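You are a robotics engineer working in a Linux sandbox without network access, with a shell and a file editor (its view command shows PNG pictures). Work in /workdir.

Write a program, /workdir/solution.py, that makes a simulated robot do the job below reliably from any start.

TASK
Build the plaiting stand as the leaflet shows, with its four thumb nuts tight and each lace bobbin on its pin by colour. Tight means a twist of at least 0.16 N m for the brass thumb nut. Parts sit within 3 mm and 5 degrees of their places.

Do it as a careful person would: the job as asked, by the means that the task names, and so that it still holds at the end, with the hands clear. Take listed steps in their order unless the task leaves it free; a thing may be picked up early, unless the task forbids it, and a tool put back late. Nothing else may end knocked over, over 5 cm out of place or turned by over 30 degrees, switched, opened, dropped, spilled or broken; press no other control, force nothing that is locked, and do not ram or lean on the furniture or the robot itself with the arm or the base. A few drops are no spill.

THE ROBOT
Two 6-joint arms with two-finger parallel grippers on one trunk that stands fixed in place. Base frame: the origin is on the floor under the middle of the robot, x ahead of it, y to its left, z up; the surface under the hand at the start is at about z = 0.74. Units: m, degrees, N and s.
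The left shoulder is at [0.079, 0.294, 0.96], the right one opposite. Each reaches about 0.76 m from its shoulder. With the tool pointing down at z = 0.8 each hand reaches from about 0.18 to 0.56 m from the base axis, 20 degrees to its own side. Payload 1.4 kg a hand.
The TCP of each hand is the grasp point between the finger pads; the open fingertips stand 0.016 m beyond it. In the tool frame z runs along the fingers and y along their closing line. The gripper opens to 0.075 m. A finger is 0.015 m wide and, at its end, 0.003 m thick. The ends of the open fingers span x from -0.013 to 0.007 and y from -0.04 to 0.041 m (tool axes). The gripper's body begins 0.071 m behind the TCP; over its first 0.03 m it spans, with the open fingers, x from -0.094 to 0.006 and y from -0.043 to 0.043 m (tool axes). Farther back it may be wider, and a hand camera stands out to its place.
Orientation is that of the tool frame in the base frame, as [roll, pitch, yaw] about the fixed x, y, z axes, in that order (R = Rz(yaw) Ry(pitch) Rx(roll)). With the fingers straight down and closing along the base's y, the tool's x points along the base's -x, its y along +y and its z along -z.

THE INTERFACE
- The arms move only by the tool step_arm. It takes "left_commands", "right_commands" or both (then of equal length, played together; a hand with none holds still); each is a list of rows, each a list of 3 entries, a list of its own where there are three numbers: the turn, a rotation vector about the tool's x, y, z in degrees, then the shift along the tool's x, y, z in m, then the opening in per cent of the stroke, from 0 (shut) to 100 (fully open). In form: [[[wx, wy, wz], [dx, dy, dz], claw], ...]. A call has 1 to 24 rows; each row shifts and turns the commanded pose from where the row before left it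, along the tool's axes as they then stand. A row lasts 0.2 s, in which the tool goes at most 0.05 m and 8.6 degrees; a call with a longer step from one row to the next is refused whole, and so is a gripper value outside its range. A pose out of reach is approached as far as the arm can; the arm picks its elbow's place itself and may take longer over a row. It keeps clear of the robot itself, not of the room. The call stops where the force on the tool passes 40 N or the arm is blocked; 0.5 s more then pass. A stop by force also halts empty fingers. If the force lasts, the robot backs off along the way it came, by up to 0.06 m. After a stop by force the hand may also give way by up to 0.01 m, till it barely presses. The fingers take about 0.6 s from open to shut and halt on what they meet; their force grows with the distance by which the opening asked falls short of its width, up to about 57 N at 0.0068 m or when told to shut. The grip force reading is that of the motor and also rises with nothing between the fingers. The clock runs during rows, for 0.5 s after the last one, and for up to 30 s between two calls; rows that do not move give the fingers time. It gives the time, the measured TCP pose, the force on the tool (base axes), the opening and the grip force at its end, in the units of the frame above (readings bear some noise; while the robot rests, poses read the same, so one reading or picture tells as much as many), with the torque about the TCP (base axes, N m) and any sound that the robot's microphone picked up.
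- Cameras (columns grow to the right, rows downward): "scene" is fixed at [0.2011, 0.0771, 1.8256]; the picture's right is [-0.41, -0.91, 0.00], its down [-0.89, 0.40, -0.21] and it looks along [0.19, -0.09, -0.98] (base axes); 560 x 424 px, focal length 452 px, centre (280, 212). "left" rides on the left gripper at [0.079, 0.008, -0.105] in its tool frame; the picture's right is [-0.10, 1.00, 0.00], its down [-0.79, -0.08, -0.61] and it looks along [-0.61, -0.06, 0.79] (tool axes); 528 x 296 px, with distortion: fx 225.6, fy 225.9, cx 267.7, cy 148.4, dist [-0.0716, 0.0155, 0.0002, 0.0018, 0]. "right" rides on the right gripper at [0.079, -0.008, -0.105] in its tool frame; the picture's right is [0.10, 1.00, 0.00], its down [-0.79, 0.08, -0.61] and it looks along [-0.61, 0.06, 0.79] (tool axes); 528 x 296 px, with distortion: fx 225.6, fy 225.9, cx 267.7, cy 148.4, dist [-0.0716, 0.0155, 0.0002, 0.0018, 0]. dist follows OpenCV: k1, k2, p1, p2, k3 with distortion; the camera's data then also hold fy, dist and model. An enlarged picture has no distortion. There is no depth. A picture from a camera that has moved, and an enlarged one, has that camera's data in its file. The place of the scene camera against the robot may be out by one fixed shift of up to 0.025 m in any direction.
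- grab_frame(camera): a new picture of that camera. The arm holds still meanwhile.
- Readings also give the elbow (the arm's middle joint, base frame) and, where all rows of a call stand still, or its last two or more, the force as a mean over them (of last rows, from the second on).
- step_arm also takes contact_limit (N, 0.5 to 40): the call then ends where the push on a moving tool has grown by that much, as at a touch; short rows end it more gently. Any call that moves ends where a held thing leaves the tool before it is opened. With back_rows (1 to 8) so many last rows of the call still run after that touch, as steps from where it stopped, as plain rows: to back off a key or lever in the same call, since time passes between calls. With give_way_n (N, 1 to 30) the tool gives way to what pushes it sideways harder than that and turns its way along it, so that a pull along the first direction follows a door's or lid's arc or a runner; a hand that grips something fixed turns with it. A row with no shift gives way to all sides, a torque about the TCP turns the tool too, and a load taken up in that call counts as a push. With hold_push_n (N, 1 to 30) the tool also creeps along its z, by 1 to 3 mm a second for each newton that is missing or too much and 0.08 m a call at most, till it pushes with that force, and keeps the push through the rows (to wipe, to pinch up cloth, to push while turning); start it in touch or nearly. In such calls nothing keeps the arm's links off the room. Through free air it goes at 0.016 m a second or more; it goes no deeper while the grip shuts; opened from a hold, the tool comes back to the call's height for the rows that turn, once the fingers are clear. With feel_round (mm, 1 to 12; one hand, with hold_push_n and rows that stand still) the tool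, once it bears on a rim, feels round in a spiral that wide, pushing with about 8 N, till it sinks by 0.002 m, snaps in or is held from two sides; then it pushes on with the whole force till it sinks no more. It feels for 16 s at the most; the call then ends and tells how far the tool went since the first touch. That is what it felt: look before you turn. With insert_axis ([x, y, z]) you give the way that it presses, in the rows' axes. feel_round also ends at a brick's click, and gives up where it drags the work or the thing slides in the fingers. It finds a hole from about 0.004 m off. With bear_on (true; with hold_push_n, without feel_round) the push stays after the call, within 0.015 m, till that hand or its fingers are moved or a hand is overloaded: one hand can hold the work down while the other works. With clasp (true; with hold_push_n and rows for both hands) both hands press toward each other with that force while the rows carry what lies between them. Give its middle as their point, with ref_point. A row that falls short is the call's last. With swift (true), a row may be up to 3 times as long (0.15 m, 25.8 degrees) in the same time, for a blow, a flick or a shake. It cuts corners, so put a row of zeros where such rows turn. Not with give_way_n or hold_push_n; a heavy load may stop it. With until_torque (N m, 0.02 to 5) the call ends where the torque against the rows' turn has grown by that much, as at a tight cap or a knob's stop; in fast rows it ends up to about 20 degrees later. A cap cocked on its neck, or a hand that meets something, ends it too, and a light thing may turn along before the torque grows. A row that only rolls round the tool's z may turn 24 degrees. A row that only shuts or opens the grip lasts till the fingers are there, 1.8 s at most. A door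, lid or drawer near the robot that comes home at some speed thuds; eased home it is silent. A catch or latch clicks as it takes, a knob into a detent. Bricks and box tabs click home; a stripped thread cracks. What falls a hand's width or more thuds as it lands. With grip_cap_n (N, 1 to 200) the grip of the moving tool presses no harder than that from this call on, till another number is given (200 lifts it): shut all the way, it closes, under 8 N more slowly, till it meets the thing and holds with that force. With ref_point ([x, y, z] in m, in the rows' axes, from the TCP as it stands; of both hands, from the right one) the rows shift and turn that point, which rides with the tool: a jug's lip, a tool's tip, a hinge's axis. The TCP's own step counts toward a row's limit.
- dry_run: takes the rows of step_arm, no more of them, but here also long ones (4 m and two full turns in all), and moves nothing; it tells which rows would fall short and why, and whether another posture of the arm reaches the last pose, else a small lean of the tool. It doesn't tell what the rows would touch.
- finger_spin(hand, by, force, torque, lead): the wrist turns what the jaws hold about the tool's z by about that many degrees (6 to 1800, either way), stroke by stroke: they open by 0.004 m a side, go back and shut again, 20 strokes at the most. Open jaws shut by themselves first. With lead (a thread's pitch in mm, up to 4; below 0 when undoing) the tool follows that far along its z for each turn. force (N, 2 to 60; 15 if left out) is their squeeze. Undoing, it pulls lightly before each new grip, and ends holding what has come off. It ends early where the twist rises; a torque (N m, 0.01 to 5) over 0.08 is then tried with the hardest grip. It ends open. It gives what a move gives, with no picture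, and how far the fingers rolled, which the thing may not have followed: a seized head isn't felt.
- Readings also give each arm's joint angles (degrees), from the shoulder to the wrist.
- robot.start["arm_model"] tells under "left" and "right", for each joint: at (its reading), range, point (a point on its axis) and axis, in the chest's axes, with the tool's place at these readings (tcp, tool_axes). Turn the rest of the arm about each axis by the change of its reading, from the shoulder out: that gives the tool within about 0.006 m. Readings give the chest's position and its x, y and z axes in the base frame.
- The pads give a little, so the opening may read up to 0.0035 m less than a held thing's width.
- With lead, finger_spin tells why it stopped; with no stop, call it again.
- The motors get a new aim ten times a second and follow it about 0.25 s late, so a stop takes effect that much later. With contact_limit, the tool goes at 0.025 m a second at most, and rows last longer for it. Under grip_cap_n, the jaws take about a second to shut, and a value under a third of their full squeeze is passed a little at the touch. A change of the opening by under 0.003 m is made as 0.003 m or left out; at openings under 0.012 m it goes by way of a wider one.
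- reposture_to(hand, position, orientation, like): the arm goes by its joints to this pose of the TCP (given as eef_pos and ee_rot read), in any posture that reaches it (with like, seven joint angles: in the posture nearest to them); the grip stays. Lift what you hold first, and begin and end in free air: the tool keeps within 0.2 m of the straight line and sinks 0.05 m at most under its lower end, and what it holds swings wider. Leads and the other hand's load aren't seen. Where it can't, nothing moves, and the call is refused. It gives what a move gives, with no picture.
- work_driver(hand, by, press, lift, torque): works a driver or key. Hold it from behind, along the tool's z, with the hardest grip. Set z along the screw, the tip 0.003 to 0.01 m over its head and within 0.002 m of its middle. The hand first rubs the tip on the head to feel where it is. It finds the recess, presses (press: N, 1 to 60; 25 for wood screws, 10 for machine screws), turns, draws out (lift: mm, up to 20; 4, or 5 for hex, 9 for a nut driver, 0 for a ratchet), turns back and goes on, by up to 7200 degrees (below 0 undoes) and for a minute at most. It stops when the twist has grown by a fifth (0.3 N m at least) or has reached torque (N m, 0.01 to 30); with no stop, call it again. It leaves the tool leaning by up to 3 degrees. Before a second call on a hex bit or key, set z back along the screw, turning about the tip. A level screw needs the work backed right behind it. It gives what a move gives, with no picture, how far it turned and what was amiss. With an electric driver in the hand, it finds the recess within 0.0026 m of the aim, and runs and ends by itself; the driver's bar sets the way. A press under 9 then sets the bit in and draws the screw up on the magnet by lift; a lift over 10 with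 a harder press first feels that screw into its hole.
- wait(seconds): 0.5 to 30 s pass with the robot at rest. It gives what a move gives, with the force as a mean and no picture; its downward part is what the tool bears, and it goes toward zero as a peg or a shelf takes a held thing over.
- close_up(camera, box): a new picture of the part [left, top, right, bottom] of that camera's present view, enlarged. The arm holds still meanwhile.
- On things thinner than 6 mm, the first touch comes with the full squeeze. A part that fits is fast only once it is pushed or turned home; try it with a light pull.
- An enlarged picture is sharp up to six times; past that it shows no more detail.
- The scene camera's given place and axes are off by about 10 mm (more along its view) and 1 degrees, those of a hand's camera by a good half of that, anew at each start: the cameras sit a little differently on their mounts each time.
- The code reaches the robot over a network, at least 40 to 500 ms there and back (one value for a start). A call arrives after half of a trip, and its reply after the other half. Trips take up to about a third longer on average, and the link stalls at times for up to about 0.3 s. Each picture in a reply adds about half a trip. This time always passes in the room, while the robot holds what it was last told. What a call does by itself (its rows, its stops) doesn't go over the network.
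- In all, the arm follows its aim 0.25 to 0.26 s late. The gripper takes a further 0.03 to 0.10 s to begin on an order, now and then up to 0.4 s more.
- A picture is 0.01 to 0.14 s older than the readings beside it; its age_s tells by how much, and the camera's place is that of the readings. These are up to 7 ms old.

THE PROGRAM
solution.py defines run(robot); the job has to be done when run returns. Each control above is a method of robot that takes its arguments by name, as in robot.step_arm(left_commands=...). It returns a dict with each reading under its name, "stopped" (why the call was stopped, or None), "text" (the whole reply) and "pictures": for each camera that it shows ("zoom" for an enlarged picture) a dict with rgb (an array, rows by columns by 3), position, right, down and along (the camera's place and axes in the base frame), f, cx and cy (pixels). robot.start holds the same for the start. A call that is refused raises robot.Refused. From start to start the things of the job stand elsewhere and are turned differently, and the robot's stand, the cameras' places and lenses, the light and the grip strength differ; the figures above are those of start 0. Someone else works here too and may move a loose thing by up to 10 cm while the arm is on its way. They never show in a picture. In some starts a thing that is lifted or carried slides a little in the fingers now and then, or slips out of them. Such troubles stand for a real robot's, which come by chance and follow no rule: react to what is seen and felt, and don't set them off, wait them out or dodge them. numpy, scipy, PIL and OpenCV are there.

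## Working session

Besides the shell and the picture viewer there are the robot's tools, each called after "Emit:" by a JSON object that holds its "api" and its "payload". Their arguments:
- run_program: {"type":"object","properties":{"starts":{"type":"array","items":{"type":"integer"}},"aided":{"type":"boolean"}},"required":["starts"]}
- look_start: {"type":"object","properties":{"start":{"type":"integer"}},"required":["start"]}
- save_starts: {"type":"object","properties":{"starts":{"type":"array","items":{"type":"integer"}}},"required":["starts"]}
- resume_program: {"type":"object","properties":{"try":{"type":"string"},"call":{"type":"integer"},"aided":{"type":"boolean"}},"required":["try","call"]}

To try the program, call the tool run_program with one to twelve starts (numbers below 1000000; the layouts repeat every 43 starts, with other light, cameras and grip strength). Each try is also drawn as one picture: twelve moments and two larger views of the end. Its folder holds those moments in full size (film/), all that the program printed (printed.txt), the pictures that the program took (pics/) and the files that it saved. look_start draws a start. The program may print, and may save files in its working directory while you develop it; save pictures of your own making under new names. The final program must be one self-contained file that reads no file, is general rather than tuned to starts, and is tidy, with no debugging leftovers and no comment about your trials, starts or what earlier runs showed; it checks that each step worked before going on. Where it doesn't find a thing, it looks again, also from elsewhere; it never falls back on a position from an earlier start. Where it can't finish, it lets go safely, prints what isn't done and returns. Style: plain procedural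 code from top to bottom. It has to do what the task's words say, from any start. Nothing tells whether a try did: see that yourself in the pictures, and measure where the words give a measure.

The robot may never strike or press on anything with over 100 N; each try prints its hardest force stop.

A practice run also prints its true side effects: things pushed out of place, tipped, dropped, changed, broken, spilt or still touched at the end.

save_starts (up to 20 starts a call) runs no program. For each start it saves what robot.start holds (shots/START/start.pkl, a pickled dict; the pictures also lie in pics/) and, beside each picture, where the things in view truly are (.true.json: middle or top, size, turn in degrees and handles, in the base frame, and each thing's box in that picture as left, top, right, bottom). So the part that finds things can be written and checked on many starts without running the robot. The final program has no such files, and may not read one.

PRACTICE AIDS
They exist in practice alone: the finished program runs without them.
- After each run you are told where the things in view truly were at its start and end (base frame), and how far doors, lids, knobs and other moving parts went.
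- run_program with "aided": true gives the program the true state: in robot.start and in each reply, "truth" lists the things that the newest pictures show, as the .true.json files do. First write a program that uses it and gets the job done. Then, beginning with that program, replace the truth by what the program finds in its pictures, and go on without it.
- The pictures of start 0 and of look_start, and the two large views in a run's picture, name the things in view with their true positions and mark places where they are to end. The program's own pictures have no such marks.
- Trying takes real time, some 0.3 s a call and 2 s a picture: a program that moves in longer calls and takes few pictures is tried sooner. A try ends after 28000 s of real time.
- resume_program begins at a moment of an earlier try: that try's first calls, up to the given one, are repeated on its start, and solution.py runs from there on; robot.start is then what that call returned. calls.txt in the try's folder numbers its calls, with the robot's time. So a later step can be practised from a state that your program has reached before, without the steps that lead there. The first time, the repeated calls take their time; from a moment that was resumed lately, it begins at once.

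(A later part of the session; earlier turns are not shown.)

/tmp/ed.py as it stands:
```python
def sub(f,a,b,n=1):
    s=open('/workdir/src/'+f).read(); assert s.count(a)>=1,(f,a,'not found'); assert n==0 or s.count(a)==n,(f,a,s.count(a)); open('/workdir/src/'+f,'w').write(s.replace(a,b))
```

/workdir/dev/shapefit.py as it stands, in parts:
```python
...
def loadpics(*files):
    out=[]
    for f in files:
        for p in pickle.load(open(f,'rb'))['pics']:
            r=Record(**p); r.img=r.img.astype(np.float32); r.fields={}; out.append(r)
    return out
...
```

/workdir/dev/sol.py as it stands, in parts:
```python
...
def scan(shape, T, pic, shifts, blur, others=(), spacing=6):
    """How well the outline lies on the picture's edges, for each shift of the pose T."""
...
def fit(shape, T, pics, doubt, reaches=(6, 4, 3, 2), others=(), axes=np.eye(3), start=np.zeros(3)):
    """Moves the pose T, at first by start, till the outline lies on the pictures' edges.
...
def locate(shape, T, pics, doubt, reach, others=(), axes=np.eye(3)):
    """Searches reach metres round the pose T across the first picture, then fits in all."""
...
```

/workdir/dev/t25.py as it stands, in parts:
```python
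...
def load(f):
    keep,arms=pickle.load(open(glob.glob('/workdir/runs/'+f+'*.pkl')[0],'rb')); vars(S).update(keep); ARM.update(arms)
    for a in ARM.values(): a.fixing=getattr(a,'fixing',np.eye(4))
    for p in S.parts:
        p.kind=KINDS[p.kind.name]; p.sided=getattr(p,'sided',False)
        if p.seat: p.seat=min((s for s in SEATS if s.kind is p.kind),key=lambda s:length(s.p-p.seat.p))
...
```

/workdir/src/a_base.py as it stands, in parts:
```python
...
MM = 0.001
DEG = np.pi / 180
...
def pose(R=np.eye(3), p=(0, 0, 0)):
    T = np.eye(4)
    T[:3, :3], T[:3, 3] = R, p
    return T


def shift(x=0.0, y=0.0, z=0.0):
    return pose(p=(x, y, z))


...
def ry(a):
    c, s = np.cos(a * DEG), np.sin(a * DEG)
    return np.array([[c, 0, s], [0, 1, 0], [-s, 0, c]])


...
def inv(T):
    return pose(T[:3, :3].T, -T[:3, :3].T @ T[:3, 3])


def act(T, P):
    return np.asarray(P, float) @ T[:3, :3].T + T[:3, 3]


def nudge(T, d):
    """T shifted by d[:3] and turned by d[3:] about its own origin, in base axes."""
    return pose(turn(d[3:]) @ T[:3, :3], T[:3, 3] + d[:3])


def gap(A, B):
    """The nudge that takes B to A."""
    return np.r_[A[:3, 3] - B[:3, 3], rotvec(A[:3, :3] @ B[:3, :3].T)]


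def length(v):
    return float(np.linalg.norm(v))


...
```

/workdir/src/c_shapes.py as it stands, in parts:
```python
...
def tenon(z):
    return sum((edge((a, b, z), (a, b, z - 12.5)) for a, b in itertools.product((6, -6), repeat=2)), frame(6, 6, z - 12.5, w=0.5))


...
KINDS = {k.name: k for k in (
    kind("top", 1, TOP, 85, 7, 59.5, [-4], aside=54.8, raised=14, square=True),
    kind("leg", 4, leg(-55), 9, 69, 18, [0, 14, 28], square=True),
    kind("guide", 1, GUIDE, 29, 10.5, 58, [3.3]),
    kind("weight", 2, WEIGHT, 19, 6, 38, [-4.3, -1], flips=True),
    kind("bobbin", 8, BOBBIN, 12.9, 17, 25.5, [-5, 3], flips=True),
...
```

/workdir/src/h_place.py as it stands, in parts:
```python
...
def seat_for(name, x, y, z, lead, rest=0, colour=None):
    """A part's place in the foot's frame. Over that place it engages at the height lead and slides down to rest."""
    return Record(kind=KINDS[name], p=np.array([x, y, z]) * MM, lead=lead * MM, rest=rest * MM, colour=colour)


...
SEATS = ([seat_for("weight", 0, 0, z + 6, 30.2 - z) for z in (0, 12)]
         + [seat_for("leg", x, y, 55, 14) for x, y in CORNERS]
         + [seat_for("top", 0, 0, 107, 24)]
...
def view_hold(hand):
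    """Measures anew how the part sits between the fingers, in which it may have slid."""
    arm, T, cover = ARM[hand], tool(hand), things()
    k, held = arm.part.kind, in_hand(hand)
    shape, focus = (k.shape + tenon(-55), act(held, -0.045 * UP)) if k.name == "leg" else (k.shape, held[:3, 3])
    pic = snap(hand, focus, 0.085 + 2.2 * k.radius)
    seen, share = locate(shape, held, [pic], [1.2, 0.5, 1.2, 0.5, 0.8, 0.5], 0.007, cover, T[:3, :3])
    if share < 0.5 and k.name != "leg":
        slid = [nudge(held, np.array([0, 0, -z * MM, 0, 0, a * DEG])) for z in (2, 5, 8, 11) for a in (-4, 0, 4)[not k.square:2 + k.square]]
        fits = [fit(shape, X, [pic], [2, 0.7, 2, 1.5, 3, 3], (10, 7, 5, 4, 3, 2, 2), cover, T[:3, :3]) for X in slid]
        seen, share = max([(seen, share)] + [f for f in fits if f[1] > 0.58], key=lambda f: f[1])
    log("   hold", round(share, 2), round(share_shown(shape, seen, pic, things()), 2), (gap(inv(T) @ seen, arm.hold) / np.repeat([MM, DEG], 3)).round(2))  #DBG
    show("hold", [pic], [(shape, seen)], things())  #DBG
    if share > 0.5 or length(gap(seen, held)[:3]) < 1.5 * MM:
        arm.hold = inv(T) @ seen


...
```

View /tmp/v.png

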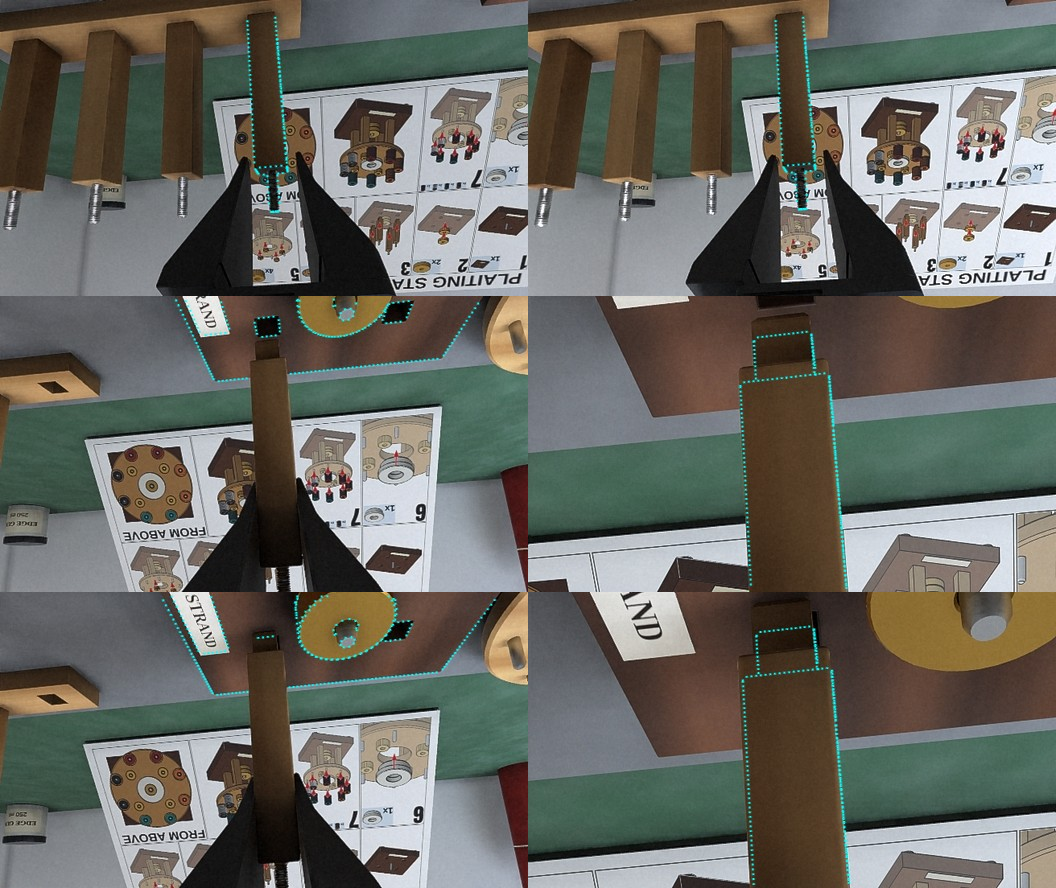

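```bash
cd /workdir/src; cat b_vision.py; cat ../dev/shapefit.py | head -40
```

```text
# ---------------------------------------------------------------- shapes
# A shape is a list of pieces (form, weight, numbers). Pieces with a weight are looked for as edges
# in pictures; rods, boxes and hulls are solid, and hide what lies behind them.

def ring(r, z, x=0, y=0, w=1.0):
    return [("ring", w, x * MM, y * MM, z * MM, r * MM)]


def rod(r, z0, z1, x=0, y=0, w=1.0):
    return [("rod", w, x * MM, y * MM, z0 * MM, z1 * MM, r * MM)]


def edge(a, b, w=1.0):
    return [("edge", w, np.array(a) * MM, np.array(b) * MM)]


def frame(hx, hy, z, x=0, y=0, w=1.0):
    c = [(x + hx, y + hy, z), (x - hx, y + hy, z), (x - hx, y - hy, z), (x + hx, y - hy, z)]
    return sum((edge(c[i], c[i - 1], w) for i in range(4)), [])


def box(hx, hy, z0, z1, x=0, y=0):
    return [("box", 0, x * MM, y * MM, z0 * MM, z1 * MM, hx * MM, hy * MM)]


def hull(points):
    return [("hull", 0, np.unique(ConvexHull(np.array(points) * MM).equations.round(6), axis=0))]


def shifted(shape, p):
    moves = {"edge": (p, p), "ring": (*p, 0), "rod": (*p, p[2], 0), "box": (*p, p[2], 0, 0)}
    return [(form, w, *(v + d for v, d in zip(a, moves[form]))) for form, w, *a in shape]


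def outline(shape, eye, step):
    """Points along the shape's edges as seen from eye, with their directions and weights."""
    P, D, W = [], [], []
    for form, w, *a in shape:
        if not w:
            continue
        if form == "ring":
            x, y, z, r = a
            n = max(8, int(2 * np.pi * r / step))
            t = (np.arange(n) + 0.5) * 2 * np.pi / n
            P.append(np.column_stack([x + r * np.cos(t), y + r * np.sin(t), np.full(n, z)]))
            D.append(np.column_stack([-np.sin(t), np.cos(t), 0 * t]))
        elif form == "edge":
            span = a[1] - a[0]
            n = max(1, int(length(span) / step))
            P.append(a[0] + np.outer(np.arange(1, n + 1) / (n + 1), span))
            D.append(np.tile(span / length(span), (n, 1)))
        else:
            x, y, z0, z1, r = a
            v = eye - [x, y, z0]
            n = max(1, int((z1 - z0) * length(v[:2]) / length(v) / step))
            t = np.arctan2(v[1], v[0]) + np.repeat([-1, 1], n) * np.arccos(r / max(r, length(v[:2])))
            z = np.tile(z0 + (z1 - z0) * np.arange(1, n + 1) / (n + 1), 2)
            P.append(np.column_stack([x + r * np.cos(t), y + r * np.sin(t), z]))
            D.append(np.tile(UP, (2 * n, 1)))
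        W.append(np.full(len(P[-1]), w))
    return np.vstack(P), np.vstack(D), np.concatenate(W)


def hidden(shape, eye, P, grow):
    """Which of the points P the shape's solids, grown a little, hide from eye."""
    out = np.zeros(len(P), bool)
    d = eye - P + 1e-9
    for form, _, *a in shape:
        if form == "hull":
            rate = d @ a[0][:, :3].T
            t = (grow - a[0][:, 3] - P @ a[0][:, :3].T) / rate
            lo, hi = np.where(rate < 0, t, 0).max(1), np.where(rate > 0, t, 1).min(1)
        elif form in ("rod", "box"):
            q = P - [a[0], a[1], 0]
            ends = [((a[2] - grow - q[:, 2]) / d[:, 2], (a[3] + grow - q[:, 2]) / d[:, 2])]
            if form == "box":
                ends += [((-a[4 + k] - grow - q[:, k]) / d[:, k], (a[4 + k] + grow - q[:, k]) / d[:, k]) for k in (0, 1)]
            else:
                flat = (d[:, :2] ** 2).sum(1)
                mid = -(q[:, :2] * d[:, :2]).sum(1) / flat
                half = np.sqrt(np.maximum(mid ** 2 - ((q[:, :2] ** 2).sum(1) - (a[4] + grow) ** 2) / flat, 0))
                ends.append((mid - half, mid + half))
            lo, hi = np.min(ends, 1).max(0), np.max(ends, 1).min(0)
        else:
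            continue
        out |= np.minimum(hi, 1) > np.maximum(lo, 0)
    return out


# ---------------------------------------------------------------- pictures and edge fitting

def stated_pose(picture):
    u, _, v = np.linalg.svd(np.column_stack([picture["right"], picture["down"], picture["along"]]))
    return pose(u @ v, picture["position"])


def snap(hand, target, width):
    """An enlarged picture that shows about width metres round the point target."""
    arm = ARM[hand]
    p = act(inv(camera(hand)), target)
    xy = p[:2] / max(p[2], 0.02)
    lens = arm.lens
    r2 = min(xy @ xy, 2.0)
    middle = xy * (1 + lens["dist"][0] * r2 + lens["dist"][1] * r2 * r2) * lens["f"] + [lens["cx"], lens["cy"]]
    size = np.array(lens["rgb"].shape[1::-1], float)
    half = size / 2 * np.clip(width / max(p[2], 0.02) * lens["f"] / size[0], 1 / 6, 1)
    middle = np.clip(middle, half, size - half)
    corners = np.round(np.r_[middle - half, middle + half]).astype(int).tolist()
    got = S.robot.close_up(camera=hand, box=corners)["pictures"]["zoom"]
    hands = [(gripper(round(ARM[h].gap, 3)), tool(h)) for h in ARM]
    return Record(img=got["rgb"].astype(np.float32), f=got["f"], c=np.array([got["cx"], got["cy"]]) - 0.5,
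                  hand=hand, read=arm.read.copy(), eye=camera(hand), hands=hands, fields={})


def pixels(pic, P):
    Q = act(inv(pic.eye), P)
    return Q[..., :2] / np.maximum(Q[..., 2:], 1e-3) * pic.f + pic.c


def inside(pic, uv, rim=3):
    return ((uv > rim) & (uv < np.array(pic.img.shape[1::-1]) - 1 - rim)).all(-1)


def sample(img, uv):
    flat = np.asarray(uv, np.float32).reshape(-1, 2)
    padded = np.vstack([flat, np.zeros((-len(flat) % 256, 2), np.float32)])
    out = cv2.remap(img, padded.reshape(-1, 256, 2), None, cv2.INTER_LINEAR, borderMode=cv2.BORDER_REPLICATE)
    return out.reshape(len(padded), -1)[:len(flat)].reshape(*uv.shape[:-1], -1)


def unhidden(pic, X, others):
    ok = np.ones(len(X), bool)
    for shape, T in others:
        back = inv(T)
        ok[ok] = ~hidden(shape, act(back, pic.eye[:3, 3]), act(back, X[ok]), 0.7 * MM)
    return ok


def share_shown(shape, T, pic, others):
    """How much of the shape's outline lies in the picture and is not hidden."""
    return len(visible(shape, T, pic, 4, list(others) + pic.hands)[0]) / (len(visible(shape, T, pic, 4, [], -999)[0]) + 1)


def visible(shape, T, pic, spacing, others, rim=3):
    """The shape's edge points that the picture shows: places, pixels, normals and weights."""
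    eye = act(inv(T), pic.eye[:3, 3])
    P, D, W = outline(shape, eye, spacing * length(eye) / pic.f)
    X = act(T, P)
    uv = pixels(pic, X)
    ok = inside(pic, uv, rim)
    ok[ok] = ~hidden(shape, eye, P[ok], -0.15 * MM)
    ok[ok] = unhidden(pic, X[ok], others)
    t = pixels(pic, X[ok] + 1e-4 * D[ok] @ T[:3, :3].T) - uv[ok]
    n = np.column_stack([-t[:, 1], t[:, 0]]) / (np.linalg.norm(t, axis=1)[:, None] + 1e-9)
    return X[ok], uv[ok], n, W[ok]


def edge_field(pic, blur):
    """Local edge direction as a doubled angle, of about unit size on clear edges."""
    if blur not in pic.fields:
        g = cv2.GaussianBlur(pic.img, (0, 0), 0.8)
        gx, gy = cv2.Sobel(g, -1, 1, 0) / 8, cv2.Sobel(g, -1, 0, 1) / 8
        xx, yy, xy = (gx * gx).sum(2), (gy * gy).sum(2), (gx * gy).sum(2)
        F = np.dstack([xx - yy, 2 * xy]) / (xx + yy + (1.5 + 0.03 * g.mean(2)) ** 2)[..., None]
        F = cv2.GaussianBlur(F, (0, 0), blur) * np.sqrt(1 + 0.4 * blur ** 2)
        F /= np.maximum(1, np.linalg.norm(F, axis=2))[..., None]
        F[[0, -1]] = F[:, [0, -1]] = 0
        pic.fields[blur] = F.astype(np.float32)
    return pic.fields[blur]


def grid(half, step, a=(1, 0, 0), b=(0, 1, 0)):
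    k = np.arange(-int(half / step), int(half / step) + 1) * step
    return (k[:, None, None] * np.array(a, float) + k[None, :, None] * np.array(b, float)).reshape(-1, 3)


def scan(shape, T, pic, shifts, blur, others=(), spacing=6):
    """How well the outline lies on the picture's edges, for each shift of the pose T."""
    X, _, n, W = visible(shape, T, pic, spacing, others, -20)
    if len(X) < 8:
        return np.zeros(len(shifts))
    want = np.column_stack([n[:, 0] ** 2 - n[:, 1] ** 2, 2 * n[:, 0] * n[:, 1]]) * (W / W.sum())[:, None]
    Q = act(inv(pic.eye), X).astype(np.float32)[None] + (shifts @ pic.eye[:3, :3]).astype(np.float32)[:, None]
    got = sample(edge_field(pic, blur), Q[..., :2] / Q[..., 2:] * np.float32(pic.f) + pic.c.astype(np.float32))
    return got.reshape(len(shifts), -1) @ want.ravel().astype(np.float32)


def find_edges(pic, uv, n, reach):
    """For each point: how far along its normal the best edge lies, and how clear that is."""
    k = np.arange(-int(reach) - 3, int(reach) + 4)
    along = np.array([-1.5, 0, 1.5])[:, None] * np.column_stack([n[:, 1], -n[:, 0]])[:, None, None]
    P = sample(pic.img, uv[:, None, None] + k[:, None, None] * n[:, None, None] + along).mean(2)
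    level = P.mean((1, 2), keepdims=True) + 1
    P = level / 1.6 * (P / level) ** 1.6    # nearer to linear light, in which blur does not shift an edge
    g = np.linalg.norm(2 * (P[:, 3:-1] - P[:, 1:-3]) + P[:, 4:] - P[:, :-4], axis=2) / 8
    k, a, b, c = k[3:-3], g[:, :-2], g[:, 1:-1], g[:, 2:]
    score = np.where((b >= a) & (b > c), np.sqrt(b) * np.exp(-(k / reach) ** 2), 0)
    i, j = np.arange(len(uv)), score.argmax(1)
    a, b, c = a[i, j], b[i, j], c[i, j]
    clear = b * b / (b * b + (1.5 + 0.02 * level.ravel()) ** 2)
    return k[j] + np.clip(0.5 * (a - c) / np.minimum(a - 2 * b + c, -1e-6), -0.5, 0.5), clear * (score[i, j] > 0)


def fit(shape, T, pics, doubt, reaches=(6, 4, 3, 2), others=(), axes=np.eye(3), start=np.zeros(3)):
    """Moves the pose T, at first by start, till the outline lies on the pictures' edges.

    doubt is how far the pose may be off, in mm and degrees along and about the axes.
    Returns the pose and the share of the outline that was found."""
    prior, T, both = T, shift(*start) @ T, np.kron(np.eye(2), axes)
    trust = both @ np.diag((np.asarray(doubt) * np.repeat([MM, DEG], 3)) ** -2.0) @ both.T
    for reach in reaches:
        J, miss, weight, total = [], [], [], 0.0
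        for pic in pics:
            X, uv, n, W = visible(shape, T, pic, 4, list(others) + pic.hands)
            if len(X):
                off, clear = find_edges(pic, uv, n, reach)
                Q = act(inv(pic.eye), X)
                g = np.column_stack([n, -(n * Q[:, :2]).sum(1) / Q[:, 2]]) * (pic.f / Q[:, 2:]) @ pic.eye[:3, :3].T
                J.append(np.hstack([g, np.cross(X - T[:3, 3], g)]))
                miss.append(off)
                weight.append(W * clear)
                total += W.sum()
        if total < 8:
            return T, 0.0
        J, miss, weight, d = np.vstack(J), np.concatenate(miss), np.concatenate(weight), np.zeros(6)
        pull = trust @ gap(prior, T)
        shared = max(0.3, 0.1 * MM * np.median(np.linalg.norm(J[:, :3], axis=1)))   # pixels of error common to all points
        for scale in np.maximum(reach / np.array([1, 1.5, 2, 3, 3]), 1.0):
            w = weight / (1 + ((miss - J @ d) / scale) ** 2) ** 2 / ((1.5 * scale) ** 2 + shared ** 2 * weight.sum())
            d = np.linalg.solve(J.T @ (J * w[:, None]) + trust, J.T @ (w * miss) + pull)
        T = nudge(T, d)
    return T, float(weight @ np.exp(-0.5 * (miss - J @ d) ** 2) / total)


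def peaks(scores, shifts, count, apart):
    """The best shifts that lie at least apart from each other."""
    scores, out = scores.copy(), []
    for _ in range(count):
        i = scores.argmax()
        if scores[i] <= 0:
            break
        out.append((float(scores[i]), shifts[i]))
        scores[np.linalg.norm(shifts - shifts[i], axis=1) < apart] = 0
    return out


def locate(shape, T, pics, doubt, reach, others=(), axes=np.eye(3)):
    """Searches reach metres round the pose T across the first picture, then fits in all."""
    pic = pics[0]
    ray = T[:3, 3] - pic.eye[:3, 3]
    pixel = length(ray) / pic.f
    a = np.cross(ray, pic.eye[:3, 1])
    a /= length(a)
    blur = 2.0 if reach < 50 * pixel else 3.0
    shifts = grid(reach, max(blur * pixel, reach / 30), a, np.cross(ray, a) / length(ray))
    scores = scan(shape, T, pic, shifts, blur, list(others) + pic.hands)
    best = fit(shape, T, pics, doubt, (5, 4, 3, 2, 2), others, axes)
    for score, d in peaks(scores, shifts, 3, 6 * pixel):
        if score > 0.7 * scores.max():
            got = fit(shape, T, pics, doubt, (10, 7, 5, 3, 2, 2), others, axes, d)
            best = max(best, got, key=lambda g: g[1])
    return best


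def colour(pic, X, others=()):
    """The median colour at those of the points X that the picture shows."""
    uv = pixels(pic, X)
    ok = inside(pic, uv) & unhidden(pic, X, list(others) + pic.hands)
    return np.median(sample(pic.img, uv[ok]), axis=0) + 1 if ok.sum() > 2 else None
import sys,pickle; sys.path.insert(0,'/workdir/dev')
from sol import *
def loadpics(*files):
    out=[]
    for f in files:
        for p in pickle.load(open(f,'rb'))['pics']:
            r=Record(**p); r.img=r.img.astype(np.float32); r.fields={}; out.append(r)
    return out
def shapefit(fn,par,fixed,pics,T,reaches=(8,6,4,3,3,2,2,2),reach0=0.012,pd=(2,2,2,0.25,0.25,0.25),sym=True):
    """per picture pose; shared params"""
    par=dict(par); names=[k for k in par if k not in fixed]
    Ts=[locate(fn(**par),T,[p],[10,10,10,.5,.5,.01 if sym else 5],reach0)[0] for p in pics]
    for reach in reaches:
        n=len(names); N=n+6*len(pics); H=np.zeros((N,N)); b=np.zeros(N); ssq=[]
        mean=nudge(T,np.mean([gap(t,T) for t in Ts],0))
        for i,(pic,t) in enumerate(zip(pics,Ts)):
            eye=act(inv(t),pic.eye[:3,3]); step=3*length(eye)/pic.f
            sh=fn(**par); P,D,W=outline(sh,eye,step); X=act(t,P); uv=pixels(pic,X)
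            ok=inside(pic,uv)&~hidden(sh,eye,P,-0.15*MM)&unhidden(pic,X,pic.hands)
            tt=pixels(pic,X+1e-4*D@t[:3,:3].T)-uv; nn=np.column_stack([-tt[:,1],tt[:,0]]); nn/=np.linalg.norm(nn,axis=1)[:,None]+1e-9
            J=np.zeros((len(P),N))
            for j,k in enumerate(names):
                P2=outline(fn(**{**par,k:par[k]+1e-5}),eye,step)[0]
                if len(P2)==len(P): J[:,j]=((pixels(pic,act(t,P2))-uv)*nn).sum(1)/1e-5
            for j in range(6):
                d=np.zeros(6); d[j]=1e-6; J[:,n+6*i+j]=((pixels(pic,act(nudge(t,d),P))-uv)*nn).sum(1)/1e-6*(MM if j<3 else DEG)
            off,clear=find_edges(pic,uv[ok],nn[ok],reach); J=J[ok]
            w=W[ok]*clear/(1+(off/max(reach/2,1))**2)**2/max(reach/2,1)**2
            H+=J.T@(J*w[:,None]); b+=J.T@(w*off); ssq.append(round(float((W[ok]*clear*np.exp(-.5*off**2)).sum()/W[ok].sum()),2))
            s=slice(n+6*i,n+6*i+6); tr=np.array(pd,float)**-2; H[s,s]+=np.diag(tr)
            ref=pose(rz(heading(mean[:3,0])),mean[:3,3])
            b[s]+=tr*gap(ref,t)/np.repeat([MM,DEG],3)
        H[:n,:n]+=np.eye(n)*0.3
        d=np.linalg.solve(H,b)
        for j,k in enumerate(names): par[k]+=d[j]
        Ts=[nudge(t,d[n+6*i:n+6*i+6]*np.repeat([MM,DEG],3)) for i,t in enumerate(Ts)]
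    print({k:round(v,2) for k,v in par.items()},ssq); print('mean',np.round(mean[:3,3],4),round(heading(mean[:3,0]),2),'spread mm',np.round(np.std([t[:3,3] for t in Ts],0)/MM,1))
    return par,Ts
def draw(out,shape,pics,Ts,cols=2,scale=1.5):
    ims=[overlay(p,[(shape,t)],scale=scale) for p,t in zip(pics,Ts)]
```

```bash
cd /workdir/dev; cat > t35.py <<'E'
from shapefit import *
import glob,re,os
np.set_printoptions(precision=1,suppress=True,linewidth=200)
n=len(KINDS['leg'].shape+tenon(-55))
def wide_fit(shape,held,T,pic,cover):
    tried=[]
    for a in range(-14,15,2):
        X=T@pose(ry(a))@inv(T)@held
        shifts=np.outer(np.arange(-15,4,0.5)*MM,X[:3,2])
        sc=scan(shape,X,pic,shifts,2.5,cover+pic.hands)
        tried.append((sc.max(),shift(*shifts[sc.argmax()])@X))
    fits=[fit(shape,X,[pic],[2,.7,2,.7,2,.7],(7,5,4,3,2,2),cover,T[:3,:3]) for _,X in sorted(tried,key=lambda t:-t[0])[:4]]
    return fits
for run in sorted(glob.glob('/workdir/runs/037_start*')):
    first=True
    for f in sorted(glob.glob(run+'/dbg/*_hold.pkl')):
        d=pickle.load(open(f,'rb')); shape,held=d['items'][0]
        if len(shape)!=n: continue
        pic=loadpics(f)[0]; T=dict(zip(('left','right'),pic.hands))[pic.hand][1]
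        s0=fit(shape,held,[pic],[1.2,.5,1.2,.5,.8,.5],(3,2,2),d['others'],T[:3,:3])[1]
        X,s=max(wide_fit(shape,held,T,pic,d['others']),key=lambda f:f[1])
        m=(act(X,[0,0,-.0675])-act(held,[0,0,-.0675]))/MM
        if s0<.6 or length(m)>.7: print(os.path.basename(run),os.path.basename(f)[:3],'%.2f -> %.2f'%(s0,s),m,(gap(inv(T)@X,inv(T)@held)[3:]/DEG))
E
python3 t35.py
```

```text
037_start0 071 0.60 -> 0.81 [-3.1  0.1  3. ] [0.1 2.2 0. ]
037_start0 073 0.56 -> 0.71 [ 5.9 -0.5 -4.7] [ 0.2 -3.9 -0.1]
037_start0 075 0.60 -> 0.69 [-3.2  0.4  2.5] [-0.1  2.2  0.1]
037_start0 077 0.60 -> 0.74 [ 5.8 -0.5 -4.8] [ 0.2 -3.8 -0.1]
037_start0 079 0.65 -> 0.74 [-3.2  0.4  2.6] [-0.1  2.2  0.1]
037_start0 084 0.60 -> 0.80 [-2.6  0.1  3.4] [0.  1.8 0. ]
037_start0 089 0.80 -> 0.84 [ 0.  -2.7  2. ] [ 0.   1.8 -0. ]
037_start0 094 0.60 -> 0.70 [-3.   0.2  2.1] [-0.   2.1  0.1]
037_start11 073 0.69 -> 0.74 [-2.2 -0.2  3.4] [ 0.   1.6 -0. ]
037_start11 078 0.69 -> 0.76 [-2.4 -0.5  3.8] [0.2 1.6 0. ]
037_start11 083 0.64 -> 0.80 [-0.2 -0.1  2.9] [-0.  -0.   0.1]
037_start11 088 0.69 -> 0.71 [-2.2 -0.4  3.5] [ 0.1  1.6 -0.1]
037_start13 074 0.69 -> 0.71 [  6.4   0.2 -10. ] [-0.1 -3.9 -0. ]
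037_start13 076 0.67 -> 0.69 [-2.2 -0.3  3.3] [ 0.1  1.5 -0. ]
037_start13 078 0.66 -> 0.69 [ 3.2  0.1 -4.8] [-0.1 -2.1 -0. ]
037_start13 087 0.82 -> 0.85 [ 6.7  0.1 -7.6] [-0.1 -4.2  0. ]
037_start19 066 0.65 -> 0.68 [-2.8 -0.2  2.8] [ 0.   2.1 -0.1]
037_start19 068 0.63 -> 0.63 [-2.8 -0.4  2.3] [ 0.1  2.  -0.1]
037_start19 075 0.69 -> 0.74 [ 0.  -0.1  1.2] [ 0.   0.1 -0. ]
037_start19 080 0.68 -> 0.73 [ 0.2 -2.2  3.3] [0.2 1.6 0.1]
037_start19 085 0.74 -> 0.81 [-2.8 -0.5  2.6] [ 0.3  2.  -0.1]
037_start2 069 0.68 -> 0.82 [-2.7  0.   3.3] [ 0.1  1.9 -0. ]
037_start2 079 0.49 -> 0.67 [ 0.1 -6.2  3.3] [-0.   4.2  0.1]
037_start2 081 0.58 -> 0.66 [-0.  -5.3  3.7] [0.  3.7 0.1]
037_start2 083 0.56 -> 0.69 [ 0.  -5.1  3.8] [0.  3.7 0.1]
037_start2 085 0.54 -> 0.63 [-0.  -5.1  3.7] [0.  3.6 0. ]
037_start2 090 0.60 -> 0.63 [-2.6  0.   1.1] [-0.1  2.   0.1]
037_start2 093 0.73 -> 0.76 [ 6.3  0.3 -2.8] [-0.1 -4.   0.2]
037_start3 072 0.81 -> 0.83 [-0.1 -0.2  0.7] [-0.   0.1 -0. ]
037_start3 086 0.62 -> 0.71 [-0.7 -2.7  3.6] [-0.1  1.9 -0. ]
037_start3 088 0.65 -> 0.79 [-0.6 -2.8  3.7] [-0.1  2.1 -0. ]
037_start3 093 0.93 -> 0.94 [ 1.4  5.8 -6.7] [ 0.1 -3.8  0. ]
037_start4 094 0.73 -> 0.84 [-2.6 -0.1  1.9] [-0.  2. -0.]
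037_start4 096 0.80 -> 0.82 [-2.5 -0.1  1.7] [-0.   1.8 -0. ]
037_start4 098 0.78 -> 0.83 [-2.5 -0.2  1.6] [ 0.   1.9 -0. ]
037_start4 100 0.72 -> 0.76 [-2.5 -0.1  1.7] [ 0.   1.9 -0. ]
037_start4 105 0.76 -> 0.85 [-2.4 -0.1  1.7] [-0.   1.8 -0. ]
037_start4 110 0.70 -> 0.75 [-2.8 -0.3  2.7] [ 0.2  1.9 -0.1]
037_start4 115 0.59 -> 0.75 [-2.3 -0.2  2.9] [ 0.   1.7 -0. ]
037_start52 070 0.66 -> 0.71 [-2.4 -0.1  3.4] [ 0.   1.6 -0. ]
037_start52 072 0.65 -> 0.67 [-2.5  0.   3.6] [-0.   1.7  0. ]
037_start52 077 0.73 -> 0.85 [-2.6 -0.1  3.3] [ 0.1  1.8 -0. ]
037_start52 082 0.70 -> 0.75 [-0.3 -0.2  0.7] [ 0.2  0.2 -0. ]
037_start52 087 0.76 -> 0.80 [-2.4 -0.2  3.3] [ 0.1  1.7 -0. ]
037_start57 123 0.78 -> 0.80 [-2.7 -0.3  2.6] [ 0.   2.1 -0.1]
037_start57 128 0.77 -> 0.85 [-2.7  0.1  2.7] [-0.1  1.9  0.1]
037_start57 133 0.64 -> 0.83 [ 0.  -0.   3.8] [0.  0.1 0. ]
037_start57 138 0.62 -> 0.66 [ 2.7  0.1 -2.6] [ 0. -2. -0.]
037_start57 140 0.63 -> 0.65 [ 2.7  0.3 -2.6] [-0.  -1.9  0. ]
037_start57 142 0.62 -> 0.65 [-3.3 -0.2  2.9] [-0.   2.3  0. ]
037_start57 144 0.61 -> 0.66 [-3.2 -0.2  2.9] [-0.   2.2  0. ]
037_start57 146 0.62 -> 0.65 [ 2.7  0.3 -2.6] [ 0.  -1.9  0. ]
037_start6 085 0.48 -> 0.76 [-3.1  0.  -1.3] [ 0.   2.  -0.1]
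037_start6 087 0.52 -> 0.83 [-6.   0.  -0.9] [ 0.   4.  -0.1]
037_start6 089 0.54 -> 0.83 [-6.   0.  -0.9] [-0.  4. -0.]
037_start6 091 0.52 -> 0.81 [-6.5  0.  -1. ] [ 0.   4.2 -0.1]
037_start6 093 0.52 -> 0.79 [-6.4  0.  -0.9] [ 0.   4.2 -0.1]
037_start6 095 0.50 -> 0.77 [-6.4  0.  -1.2] [-0.   4.2 -0. ]
037_start6 097 0.50 -> 0.79 [-8.7  0.1  0.2] [-0.   5.9  0. ]
037_start6 099 0.51 -> 0.80 [-8.7  0.1  0.3] [-0.   5.8  0. ]
037_start6 101 0.53 -> 0.80 [-8.6  0.1  0.3] [-0.   5.8 -0. ]
037_start6 103 0.53 -> 0.79 [-8.6  0.1 -0. ] [-0.   5.8 -0. ]
037_start6 105 0.51 -> 0.80 [-8.9  0.1  0.2] [-0.   5.9  0. ]
037_start6 107 0.49 -> 0.81 [ 0.   6.1 -1.6] [-0.   3.9 -0. ]
037_start6 109 0.46 -> 0.82 [-0.   6.  -1.7] [-0.   3.9 -0. ]
037_start6 111 0.46 -> 0.79 [ 0.   5.9 -2. ] [-0.   3.8 -0. ]
037_start6 113 0.47 -> 0.78 [ 0.1  5.9 -2. ] [-0.   3.8  0. ]
037_start6 115 0.47 -> 0.79 [ 0.   5.9 -1.9] [-0.   3.8 -0. ]
037_start6 117 0.47 -> 0.78 [ 0.   6.  -2.1] [-0.   3.9  0. ]
037_start6 119 0.47 -> 0.78 [ 0.  6. -2.] [-0.   3.9 -0. ]
037_start6 121 0.45 -> 0.79 [ 0.   5.9 -2. ] [-0.   3.8  0. ]
037_start6 123 0.47 -> 0.79 [ 0.   5.9 -1.9] [-0.   3.9  0. ]
037_start6 125 0.47 -> 0.80 [ 0.   6.1 -1.7] [-0.   3.9 -0. ]
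037_start6 127 0.46 -> 0.77 [ 0.   6.2 -1.7] [-0.   3.9 -0. ]
037_start6 130 0.55 -> 0.79 [-5.4 -0.2  2.9] [ 0.2  3.8 -0.2]
037_start6 135 0.65 -> 0.81 [-4.9  0.2  2.2] [-0.   3.6  0. ]
037_start6 137 0.77 -> 0.81 [-2.9  0.1  1. ] [0. 2. 0.]
037_start6 141 0.78 -> 0.75 [-2.6  0.2  1. ] [-0.   1.9  0.1]
037_start6 148 0.63 -> 0.79 [-0.1 -3.2  1.4] [-0.   1.9  0. ]
037_start6 153 0.73 -> 0.85 [-3.   0.   0.8] [ 0.   2.1 -0. ]
```

```bash
cd /workdir/dev; cat > t36.py <<'E'
from shapefit import *
import glob,re,os
np.set_printoptions(precision=1,suppress=True,linewidth=200)
n=len(KINDS['leg'].shape+tenon(-55)); D=[1.2,.5,1.2,.5,.8,.5]
for run in sorted(glob.glob('/workdir/runs/037_start*')):
    for f in sorted(glob.glob(run+'/dbg/*_hold.pkl')):
        d=pickle.load(open(f,'rb')); shape,held=d['items'][0]
        if len(shape)!=n: continue
        pic=loadpics(f)[0]; T=dict(zip(('left','right'),pic.hands))[pic.hand][1]
        s0=fit(shape,held,[pic],D,(3,2,2),d['others'],T[:3,:3])[1]
        if s0>.62 or (run.endswith('t6') and 91<int(os.path.basename(f)[:3])<128 and int(os.path.basename(f)[:3])%8!=3): continue
        out=[]
        for starts in ([shift(z=-z*MM)@held for z in (3,6,9,12)],[T@pose(ry(a))@inv(T)@held for a in (-6,-4,-2,2,4,6)]):
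            X,s=max((fit(shape,X,[pic],D,(10,7,5,4,3,2,2),d['others'],T[:3,:3]) for X in starts),key=lambda f:f[1])
            out+=['%.2f'%s,(act(X,[0,0,-.0675])-act(held,[0,0,-.0675]))/MM]
        print(os.path.basename(run),os.path.basename(f)[:3],'%.2f'%s0,*out)
E
python3 t36.py; cd ../runs;  python3 ../dev/brief.py 037_start2 | grep -E "^ ?leg"; python3 ../dev/brief.py 037_start0 | grep -E "^ ?leg"
```

```text
037_start0 071 0.60 0.55 [-0.4  0.1 -9.1] 0.54 [-2.1 -0.   0.5]
037_start0 073 0.56 0.52 [  0.2   0.  -12. ] 0.58 [ 1.6 -0.2 -0.8]
037_start0 075 0.60 0.56 [  0.2   0.  -12. ] 0.49 [-2.9  0.3 -0.1]
037_start0 077 0.60 0.55 [  0.3   0.  -12. ] 0.56 [ 1.6 -0.1 -0.8]
037_start0 084 0.60 0.50 [ 0.6 -0.1 -2.4] 0.59 [-2.2  0.1  0.4]
037_start0 094 0.60 0.43 [-0.2  0.  -3. ] 0.58 [-2.4  0.2  0.4]
037_start2 079 0.49 0.49 [-0.2  0.2 -2.9] 0.57 [-0.1 -2.6  0.2]
037_start2 081 0.58 0.57 [ -0.4  -0.5 -12. ] 0.53 [-0.   2.7  0.1]
037_start2 083 0.56 0.54 [  0.2   0.1 -12. ] 0.54 [ 0.2 -6.1 -0.2]
037_start2 085 0.54 0.52 [-0.3 -0.5 -9.1] 0.51 [-0.1  3.   0.3]
037_start2 090 0.60 0.55 [ -0.4  -0.1 -12.1] 0.61 [-2.3 -0.   0.3]
037_start4 115 0.59 0.46 [-0.5 -0.  -9.2] 0.56 [2.4 0.1 0.1]
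037_start57 142 0.62 0.59 [  0.3   0.1 -11.9] 0.50 [2.7 0.2 0.3]
037_start57 144 0.61 0.58 [-0.2  0.  -9.2] 0.52 [-3.4 -0.1 -0.3]
037_start6 085 0.48 0.60 [-0.2 -0.1 -2.9] 0.76 [-3.7  0.1 -0.8]
037_start6 087 0.52 0.71 [ 1.  -0.  -5.1] 0.84 [-6.4  0.  -0.5]
037_start6 089 0.54 0.71 [ 1.  -0.  -5.1] 0.83 [-6.4  0.  -0.5]
037_start6 091 0.52 0.71 [ 0.8 -0.  -5.3] 0.82 [-6.7  0.  -0.7]
037_start6 099 0.51 0.71 [ 0.8 -0.  -5.3] 0.80 [-8.6  0.1  0.1]
037_start6 107 0.49 0.60 [-0.  -0.4 -5.6] 0.77 [ 0.1  6.8 -0.9]
037_start6 115 0.47 0.63 [-0.1 -0.4 -5.7] 0.75 [ 0.1  6.9 -1. ]
037_start6 123 0.47 0.65 [-0.  -0.4 -5.7] 0.76 [ 0.1  6.9 -1. ]
037_start6 130 0.55 0.45 [  0.   -0.3 -11.9] 0.61 [-2.8 -0.3  0.1]
 leg[left 25] i0.85(0.6,-0.3,-0.1) g-1.5 c17.0 |H157 a(1.1,-0.1,-8.6) s-1.1 P0.81(0.1,0.0,-0.3) =set_leg@164/271s
 leg[left 35] i0.8(0.3,0.8,-0.2) g0.8 c17.3 |H181 a(0.5,-0.5,-9.2) s0.9 P0.73(0.1,-0.0,-0.3) =set_leg@188/314s
 leg[right 30] i0.83(2.4,1.0,0.1) g0.6 c17.0 HOLD0.47(0.1,0.2,-0.0,-0.1,0.0,0.2) |H205 a(1.3,1.1,-3.1) s11.2 HOLD0.54(0.9,-0.0,0.2,-0.0,0.2,0.1) a(0.6,3.6,-2.1) a(1.0,2.6,-3.7) s10.1 a(1.2,4.1,-5.0) s0.8 P0.81(0.1,-0.0,-0.4) =set_leg@223/374s
 leg[left 45] i0.9(5.9,1.0,-0.1) g-2.2 c17.3 HOLD0.49(1.0,0.0,0.1,-0.0,0.2,0.0) |H245 a(4.1,-2.1,-2.9) s10.7 STAND0.44/0.67(-0.0,0.7,-0.2,-0.0,0.0,0.0) a(4.5,-0.5,-4.2) s1.5 P0.79(0.0,-0.0,-1.1) =set_leg@256/433s
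 leg[left 30] i0.83(1.0,-0.1,-0.2) g-0.9 c17.0 HOLD0.54(-0.4,-0.2,-0.3,0.1,-0.1,-0.1) |H145 a(0.4,-0.1,-1.8) s11.8 a(1.1,0.2,-1.8) a(0.2,0.3,-1.7) a(-0.7,0.8,-1.7) a(2.5,-1.1,-8.2) s-1.3 P0.73(0.0,-0.0,-0.5) =set_leg@165/274s
 leg[left 35] i0.81(0.2,-0.8,-0.3) g-0.1 c17.0 |H183 a(1.7,-0.2,-9.0) s-1.7 P0.73(0.1,-0.1,-0.3) =set_leg@190/320s
 leg[right 35] i0.85(1.0,2.5,-0.2) g0.3 c17.0 |H207 a(0.5,1.2,-9.6) s-0.6 P0.78(0.4,0.0,-1.0) =set_leg@214/369s
 leg[left 45] i0.86(1.3,-0.4,0.3) g2.0 c17.0 |H234 a(1.3,-0.4,-7.8) s-1.0 P0.77(0.0,-0.0,-0.6) =set_leg@241/426s
```

```bash
cd /workdir/src; cat > /tmp/e3.py <<'E'
import sys; sys.path.insert(0,'/tmp')
from ed import sub
sub('h_place.py','''    seen, share = locate(shape, held, [pic], [1.2, 0.5, 1.2, 0.5, 0.8, 0.5], 0.007, cover, T[:3, :3])
    if share < 0.5 and k.name != "leg":
        slid = [nudge(held, np.array([0, 0, -z * MM, 0, 0, a * DEG])) for z in (2, 5, 8, 11) for a in (-4, 0, 4)[not k.square:2 + k.square]]
        fits = [fit(shape, X, [pic], [2, 0.7, 2, 1.5, 3, 3], (10, 7, 5, 4, 3, 2, 2), cover, T[:3, :3]) for X in slid]
        seen, share = max([(seen, share)] + [f for f in fits if f[1] > 0.58], key=lambda f: f[1])
''','''    doubt = [1.2, 0.5, 1.2, 0.5, 0.8, 0.5]
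    seen, share = locate(shape, held, [pic], doubt, 0.007, cover, T[:3, :3])
    if share < (0.58 if k.name == "leg" else 0.5):
        spins = (-4, 0, 4) if k.name == "top" else (0,)
        moved = [nudge(held, np.array([0, 0, -z * MM, 0, 0, a * DEG])) for z in (2, 5, 8, 11) for a in spins]
        if k.name == "leg":
            moved, least = moved + [T @ pose(ry(a)) @ arm.hold for a in (-6, -4, -2, 2, 4, 6)], 0.68
        else:
            doubt, least = [2, 0.7, 2, 1.5, 3, 3], 0.58
        fits = [fit(shape, X, [pic], doubt, (10, 7, 5, 4, 3, 2, 2), cover, T[:3, :3]) for X in moved]
        seen, share = max([(seen, share)] + [f for f in fits if f[1] > least], key=lambda f: f[1])
''')
sub('h_place.py','seat_for("leg", x, y, 55, 14)','seat_for("leg", x, y, 55, 13.5)')
E
python3 /tmp/e3.py; cd ../runs; for s in 4 57; do n=$(grep -n "plan top" 037_start$s/log.txt | head -1 | cut -d: -f1); m=$(grep -n "set_top" 037_start$s/log.txt | head -1 | cut -d: -f1); sed -n "$n,${m}p" 037_start$s/log.txt | grep -v '^   \[' | cut -c1-170; done
```

```text
plan top left tilt 10 cost 4.7 yaws -1 1 lean 0 0 width 0.059500000000000004
   stand 3.0 0.76 0.93 [-0.87  0.14  0.05  0.03 -0.06 -0.05]
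inspect top 0.84 [ 0.6 -1.1  0.   0.1 -0.  -0.2]
      settle [ 2.4 -1.6  2.4 -0.3 -0.9  0.1]
      settle [-1.  -2.  -0.5 -0.4  0.3  0. ]
   at grip [ 0.3 -0.6  0.3 -0.4  0.1  0.1]
   closed 0.0602 51.4 [-0.2  0.2 -0.1  0.1 -0.   0. ]
   hold 0.7 0.75 [-1.33  0.03 -0.01 -0.18  0.08 -0.2 ]
== checkpoint hover_top: call 289 t=497.0 wall=10:17:00 cpu=106
   attempt 0 [ 1.4 -3.3 -0.9] offset [0. 0. 0.] drift [-1.8  2.1 -3.9  0.6  0.8 -0.2] [1.1, 0.1, 2.1] 500.3
   sink [ 2.  -7.  22.8] [0.8, 0.1, 0.4]
   hold 0.73 0.74 [-0.06 -0.04 -0.02 -0.13 -0.03 -0.22]
      seen [ 2.  -7.  -1.1]
   attempt 1 [ 0.8 -2.3 -1.2] offset [ 0.3 -0.3  0. ] drift [-1.1 -0.5 -3.9  0.6  0.8 -0.2] [2.8, -0.9, 2.2] 505.2
   hold 0.79 0.73 [ 0.06  0.01  0.   -0.13 -0.04 -0.15]
      seen [ 0.8 -2.3 -1.2]
   attempt 2 [ 0.6 -0.5 -1.3] offset [ 0.3 -0.3  0. ] drift [-0.9 -1.1 -3.9  0.6  0.8 -0.2] [1.9, -1.1, 1.2] 508.7
   hold 0.8 0.73 [ 0.    0.02 -0.06 -0.09 -0.05 -0.07]
      seen [ 0.6 -0.5 -1.2]
   attempt 3 [ 0.6  1.8 -0.8] offset [-0.3  0.3  0. ] drift [-0.9 -1.1 -3.9  0.6  0.8 -0.2] [3.2, -0.6, 3.9] 512.3
   hold 0.8 0.73 [ 0.01  0.02 -0.03 -0.04 -0.01 -0.02]
      seen [ 0.5  1.8 -0.7]
   attempt 4 [ 0.4  1.7 -0.6] offset [-0.3  0.   0. ] drift [-0.7 -0.4 -3.9  0.6  0.8 -0.2] [1.9, -0.1, 3.1] 515.9
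   hold 0.79 0.73 [ 0.01  0.01 -0.02 -0.02  0.01 -0.01]
      seen [ 0.4  1.7 -0.6]
   attempt 5 [ 1.9 -0.2 -0.5] offset [-0.3  0.   0. ] drift [-0.6  0.3 -3.9  0.6  0.8 -0.2] [3.1, -0.3, 2.8] 519.5
   hold 0.81 0.74 [ 0.02 -0.02 -0.07  0.01  0.08 -0.01]
      seen [ 1.9 -0.2 -0.4]
   attempt 6 [ 0.   0.7 -0.8] offset [-0.3  0.   0. ] drift [ 0.1  0.2 -3.9  0.6  0.8 -0.2] [2.0, -0.6, 3.4] 523.1
   hold 0.8 0.74 [ 0.02 -0.01 -0.   -0.    0.06  0.01]
      seen [-0.   0.7 -0.8]
   attempt 7 [ 0.6 -0.8 -0.8] offset [-0.6  0.   0. ] drift [ 0.   0.5 -3.9  0.6  0.8 -0.2] [-0.6, -0.3, 0.2] 526.7
   hold 0.79 0.74 [ 0.    0.01 -0.01 -0.02  0.02 -0.01]
      seen [ 0.6 -0.8 -0.8]
   attempt 8 [-1.2  1.4 -0.7] offset [-0.9  0.3  0. ] drift [ 0.4  0.3 -3.9  0.6  0.8 -0.2] [1.7, -0.1, 2.2] 530.2
   hold 0.81 0.74 [ 0.01 -0.   -0.    0.    0.01  0.01]
      seen [-1.2  1.4 -0.7]
   attempt 9 [-0.8  0.4 -0.7] offset [-0.9  0.   0. ] drift [ 0.   0.7 -3.9  0.6  0.8 -0.2] [0.0, 0.4, 2.5] 533.8
   hold 0.79 0.74 [ 0.01 -0.    0.04  0.03  0.03  0.01]
      seen [-0.8  0.4 -0.7]
   hold 0.81 0.74 [ 0.01 -0.01 -0.01 -0.01  0.04  0.01]
== checkpoint hover_top: call 315 t=541.6 wall=10:19:41 cpu=108
   attempt 0 [ 0.8 -4.  -0.7] offset [0. 0. 0.] drift [ 0.5  1.5 -3.7  0.7  0.8  0. ] [3.8, -1.1, 2.5] 544.9
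   hold 0.81 0.74 [ 0.01 -0.   -0.01 -0.01 -0.    0.  ]
      seen [ 0.8 -4.  -0.7]
   attempt 1 [-1.3  1.1 -0.8] offset [0. 0. 0.] drift [ 0.8  0.  -3.7  0.7  0.8  0. ] [1.7, -0.7, 3.6] 548.4
   hold 0.81 0.74 [ 0.01  0.01 -0.    0.01  0.02  0.01]
      seen [-1.3  1.1 -0.8]
   attempt 2 [ 0.5  0.9 -0.3] offset [ 0.3 -0.3  0. ] drift [ 0.2  0.5 -3.7  0.7  0.8  0. ] [3.4, 0.2, 2.9] 552.0
   hold 0.79 0.74 [ 0.02 -0.    0.02  0.01  0.09 -0.02]
      seen [ 0.5  0.9 -0.3]
   attempt 3 [ 0.  -0.1 -0.1] offset [ 0.3 -0.3  0. ] drift [ 0.2  1.1 -3.7  0.7  0.8  0. ] [3.2, 0.0, 2.7] 555.6
   hold 0.8 0.74 [ 0.01 -0.01  0.01  0.    0.03 -0.  ]
      seen [ 0.  -0.2 -0.2]
   attempt 4 [  1.2  -0.4 -11.4] offset [ 0.6 -0.6  0. ] drift [ 0.   1.2 -3.7  0.7  0.8  0. ] [4.6, -2.3, -0.1] 559.2
   sink [1.6 0.  1. ] [4.9, -2.3, -1.1]
   stand 2.0 0.67 0.81 [ 0.62  0.04 -0.37 -0.03  0.09  0.05]
   in place? top 0.77 0.72 [ 0.   0.  -0.1  0.1  0.1  0. ]
== checkpoint set_top: call 330 t=566.5 wall=10:20:54 cpu=108
plan top left tilt 10 cost 4.6 yaws 0 3 lean 0 0 width 0.059500000000000004
   stand 3.0 0.75 0.91 [-0.73 -1.35 -0.35  0.02 -0.04 -0.54]
inspect top 0.86 [ 0.1  0.5 -0.   0.   0.   0. ]
      settle [ 2.   0.4  2.9  0.3 -0.3 -0.2]
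      settle [ 0.2 -0.5  1.3  0.1 -0.3 -0.1]
      settle [-0.1 -0.1  1.3  0.1 -0.2  0. ]
   at grip [-0.8 -0.1  0.1  0.   0.1  0. ]
   closed 0.06 53.8 [ 0.4 -0.5  0.1  0.  -0.  -0.2]
   hold 0.8 0.74 [ 0.19  0.06  0.17 -0.06  0.06  0.16]
== checkpoint hover_top: call 341 t=696.0 wall=10:21:24 cpu=147
   attempt 0 [ 0.2 -4.9 -2.2] offset [0. 0. 0.] drift [-0.6  3.2 -2.3  0.9  0.5 -0.3] [-0.1, -0.1, 2.9] 699.5
   sink [  2.3 -10.   20.9] [0.5, 0.7, 2.2]
   hold 0.79 0.74 [ 0.03  0.02 -0.05 -0.03  0.02  0.06]
      seen [  2.2 -10.   -3. ]
   attempt 1 [ 1.3 -0.6 -0.7] offset [ 1.2 -0.6  0. ] drift [ 0.1 -0.4 -2.3  0.9  0.5 -0.3] [1.3, -0.6, 6.1] 705.3
   hold 0.79 0.74 [ 0.04  0.02  0.02 -0.01  0.09  0.01]
      seen [ 1.3 -0.6 -0.7]
   attempt 2 [-0.3  1.3 -0.7] offset [0. 0. 0.] drift [ 0.2 -0.3 -2.3  0.9  0.5 -0.3] [-0.8, 1.0, 4.8] 709.4
   hold 0.79 0.74 [ 0.06 -0.02 -0.02 -0.    0.21  0.03]
      seen [-0.4  1.3 -0.7]
   attempt 3 [-0.6  1.1 -0.8] offset [0. 0. 0.] drift [-0.   0.3 -2.3  0.9  0.5 -0.3] [0.2, 0.5, 4.2] 713.5
   hold 0.79 0.74 [ 0.05 -0.01  0.02  0.    0.23  0.03]
      seen [-0.7  1.1 -0.8]
   attempt 4 [ 0.8 -0.3 -2.3] offset [ 0.  -0.3  0. ] drift [-0.3  0.8 -2.3  0.9  0.5 -0.3] [1.2, -0.3, 4.4] 717.5
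   sink [ 1.   1.  13.2] [0.3, 0.0, -1.6]
   sink [0.9 1.3 3.3] [1.2, -0.6, -1.1]
   sink [3.9 0.6 2.7] [1.9, -1.2, 0.3]
   stand 2.0 0.69 0.79 [ 0.79  0.85  0.37 -0.05  0.07  0.63]
   in place? top 0.77 0.7 [ 0.   0.1  0.   0.1 -0.1  0.2]
== checkpoint set_top: call 359 t=728.5 wall=10:23:03 cpu=148
```

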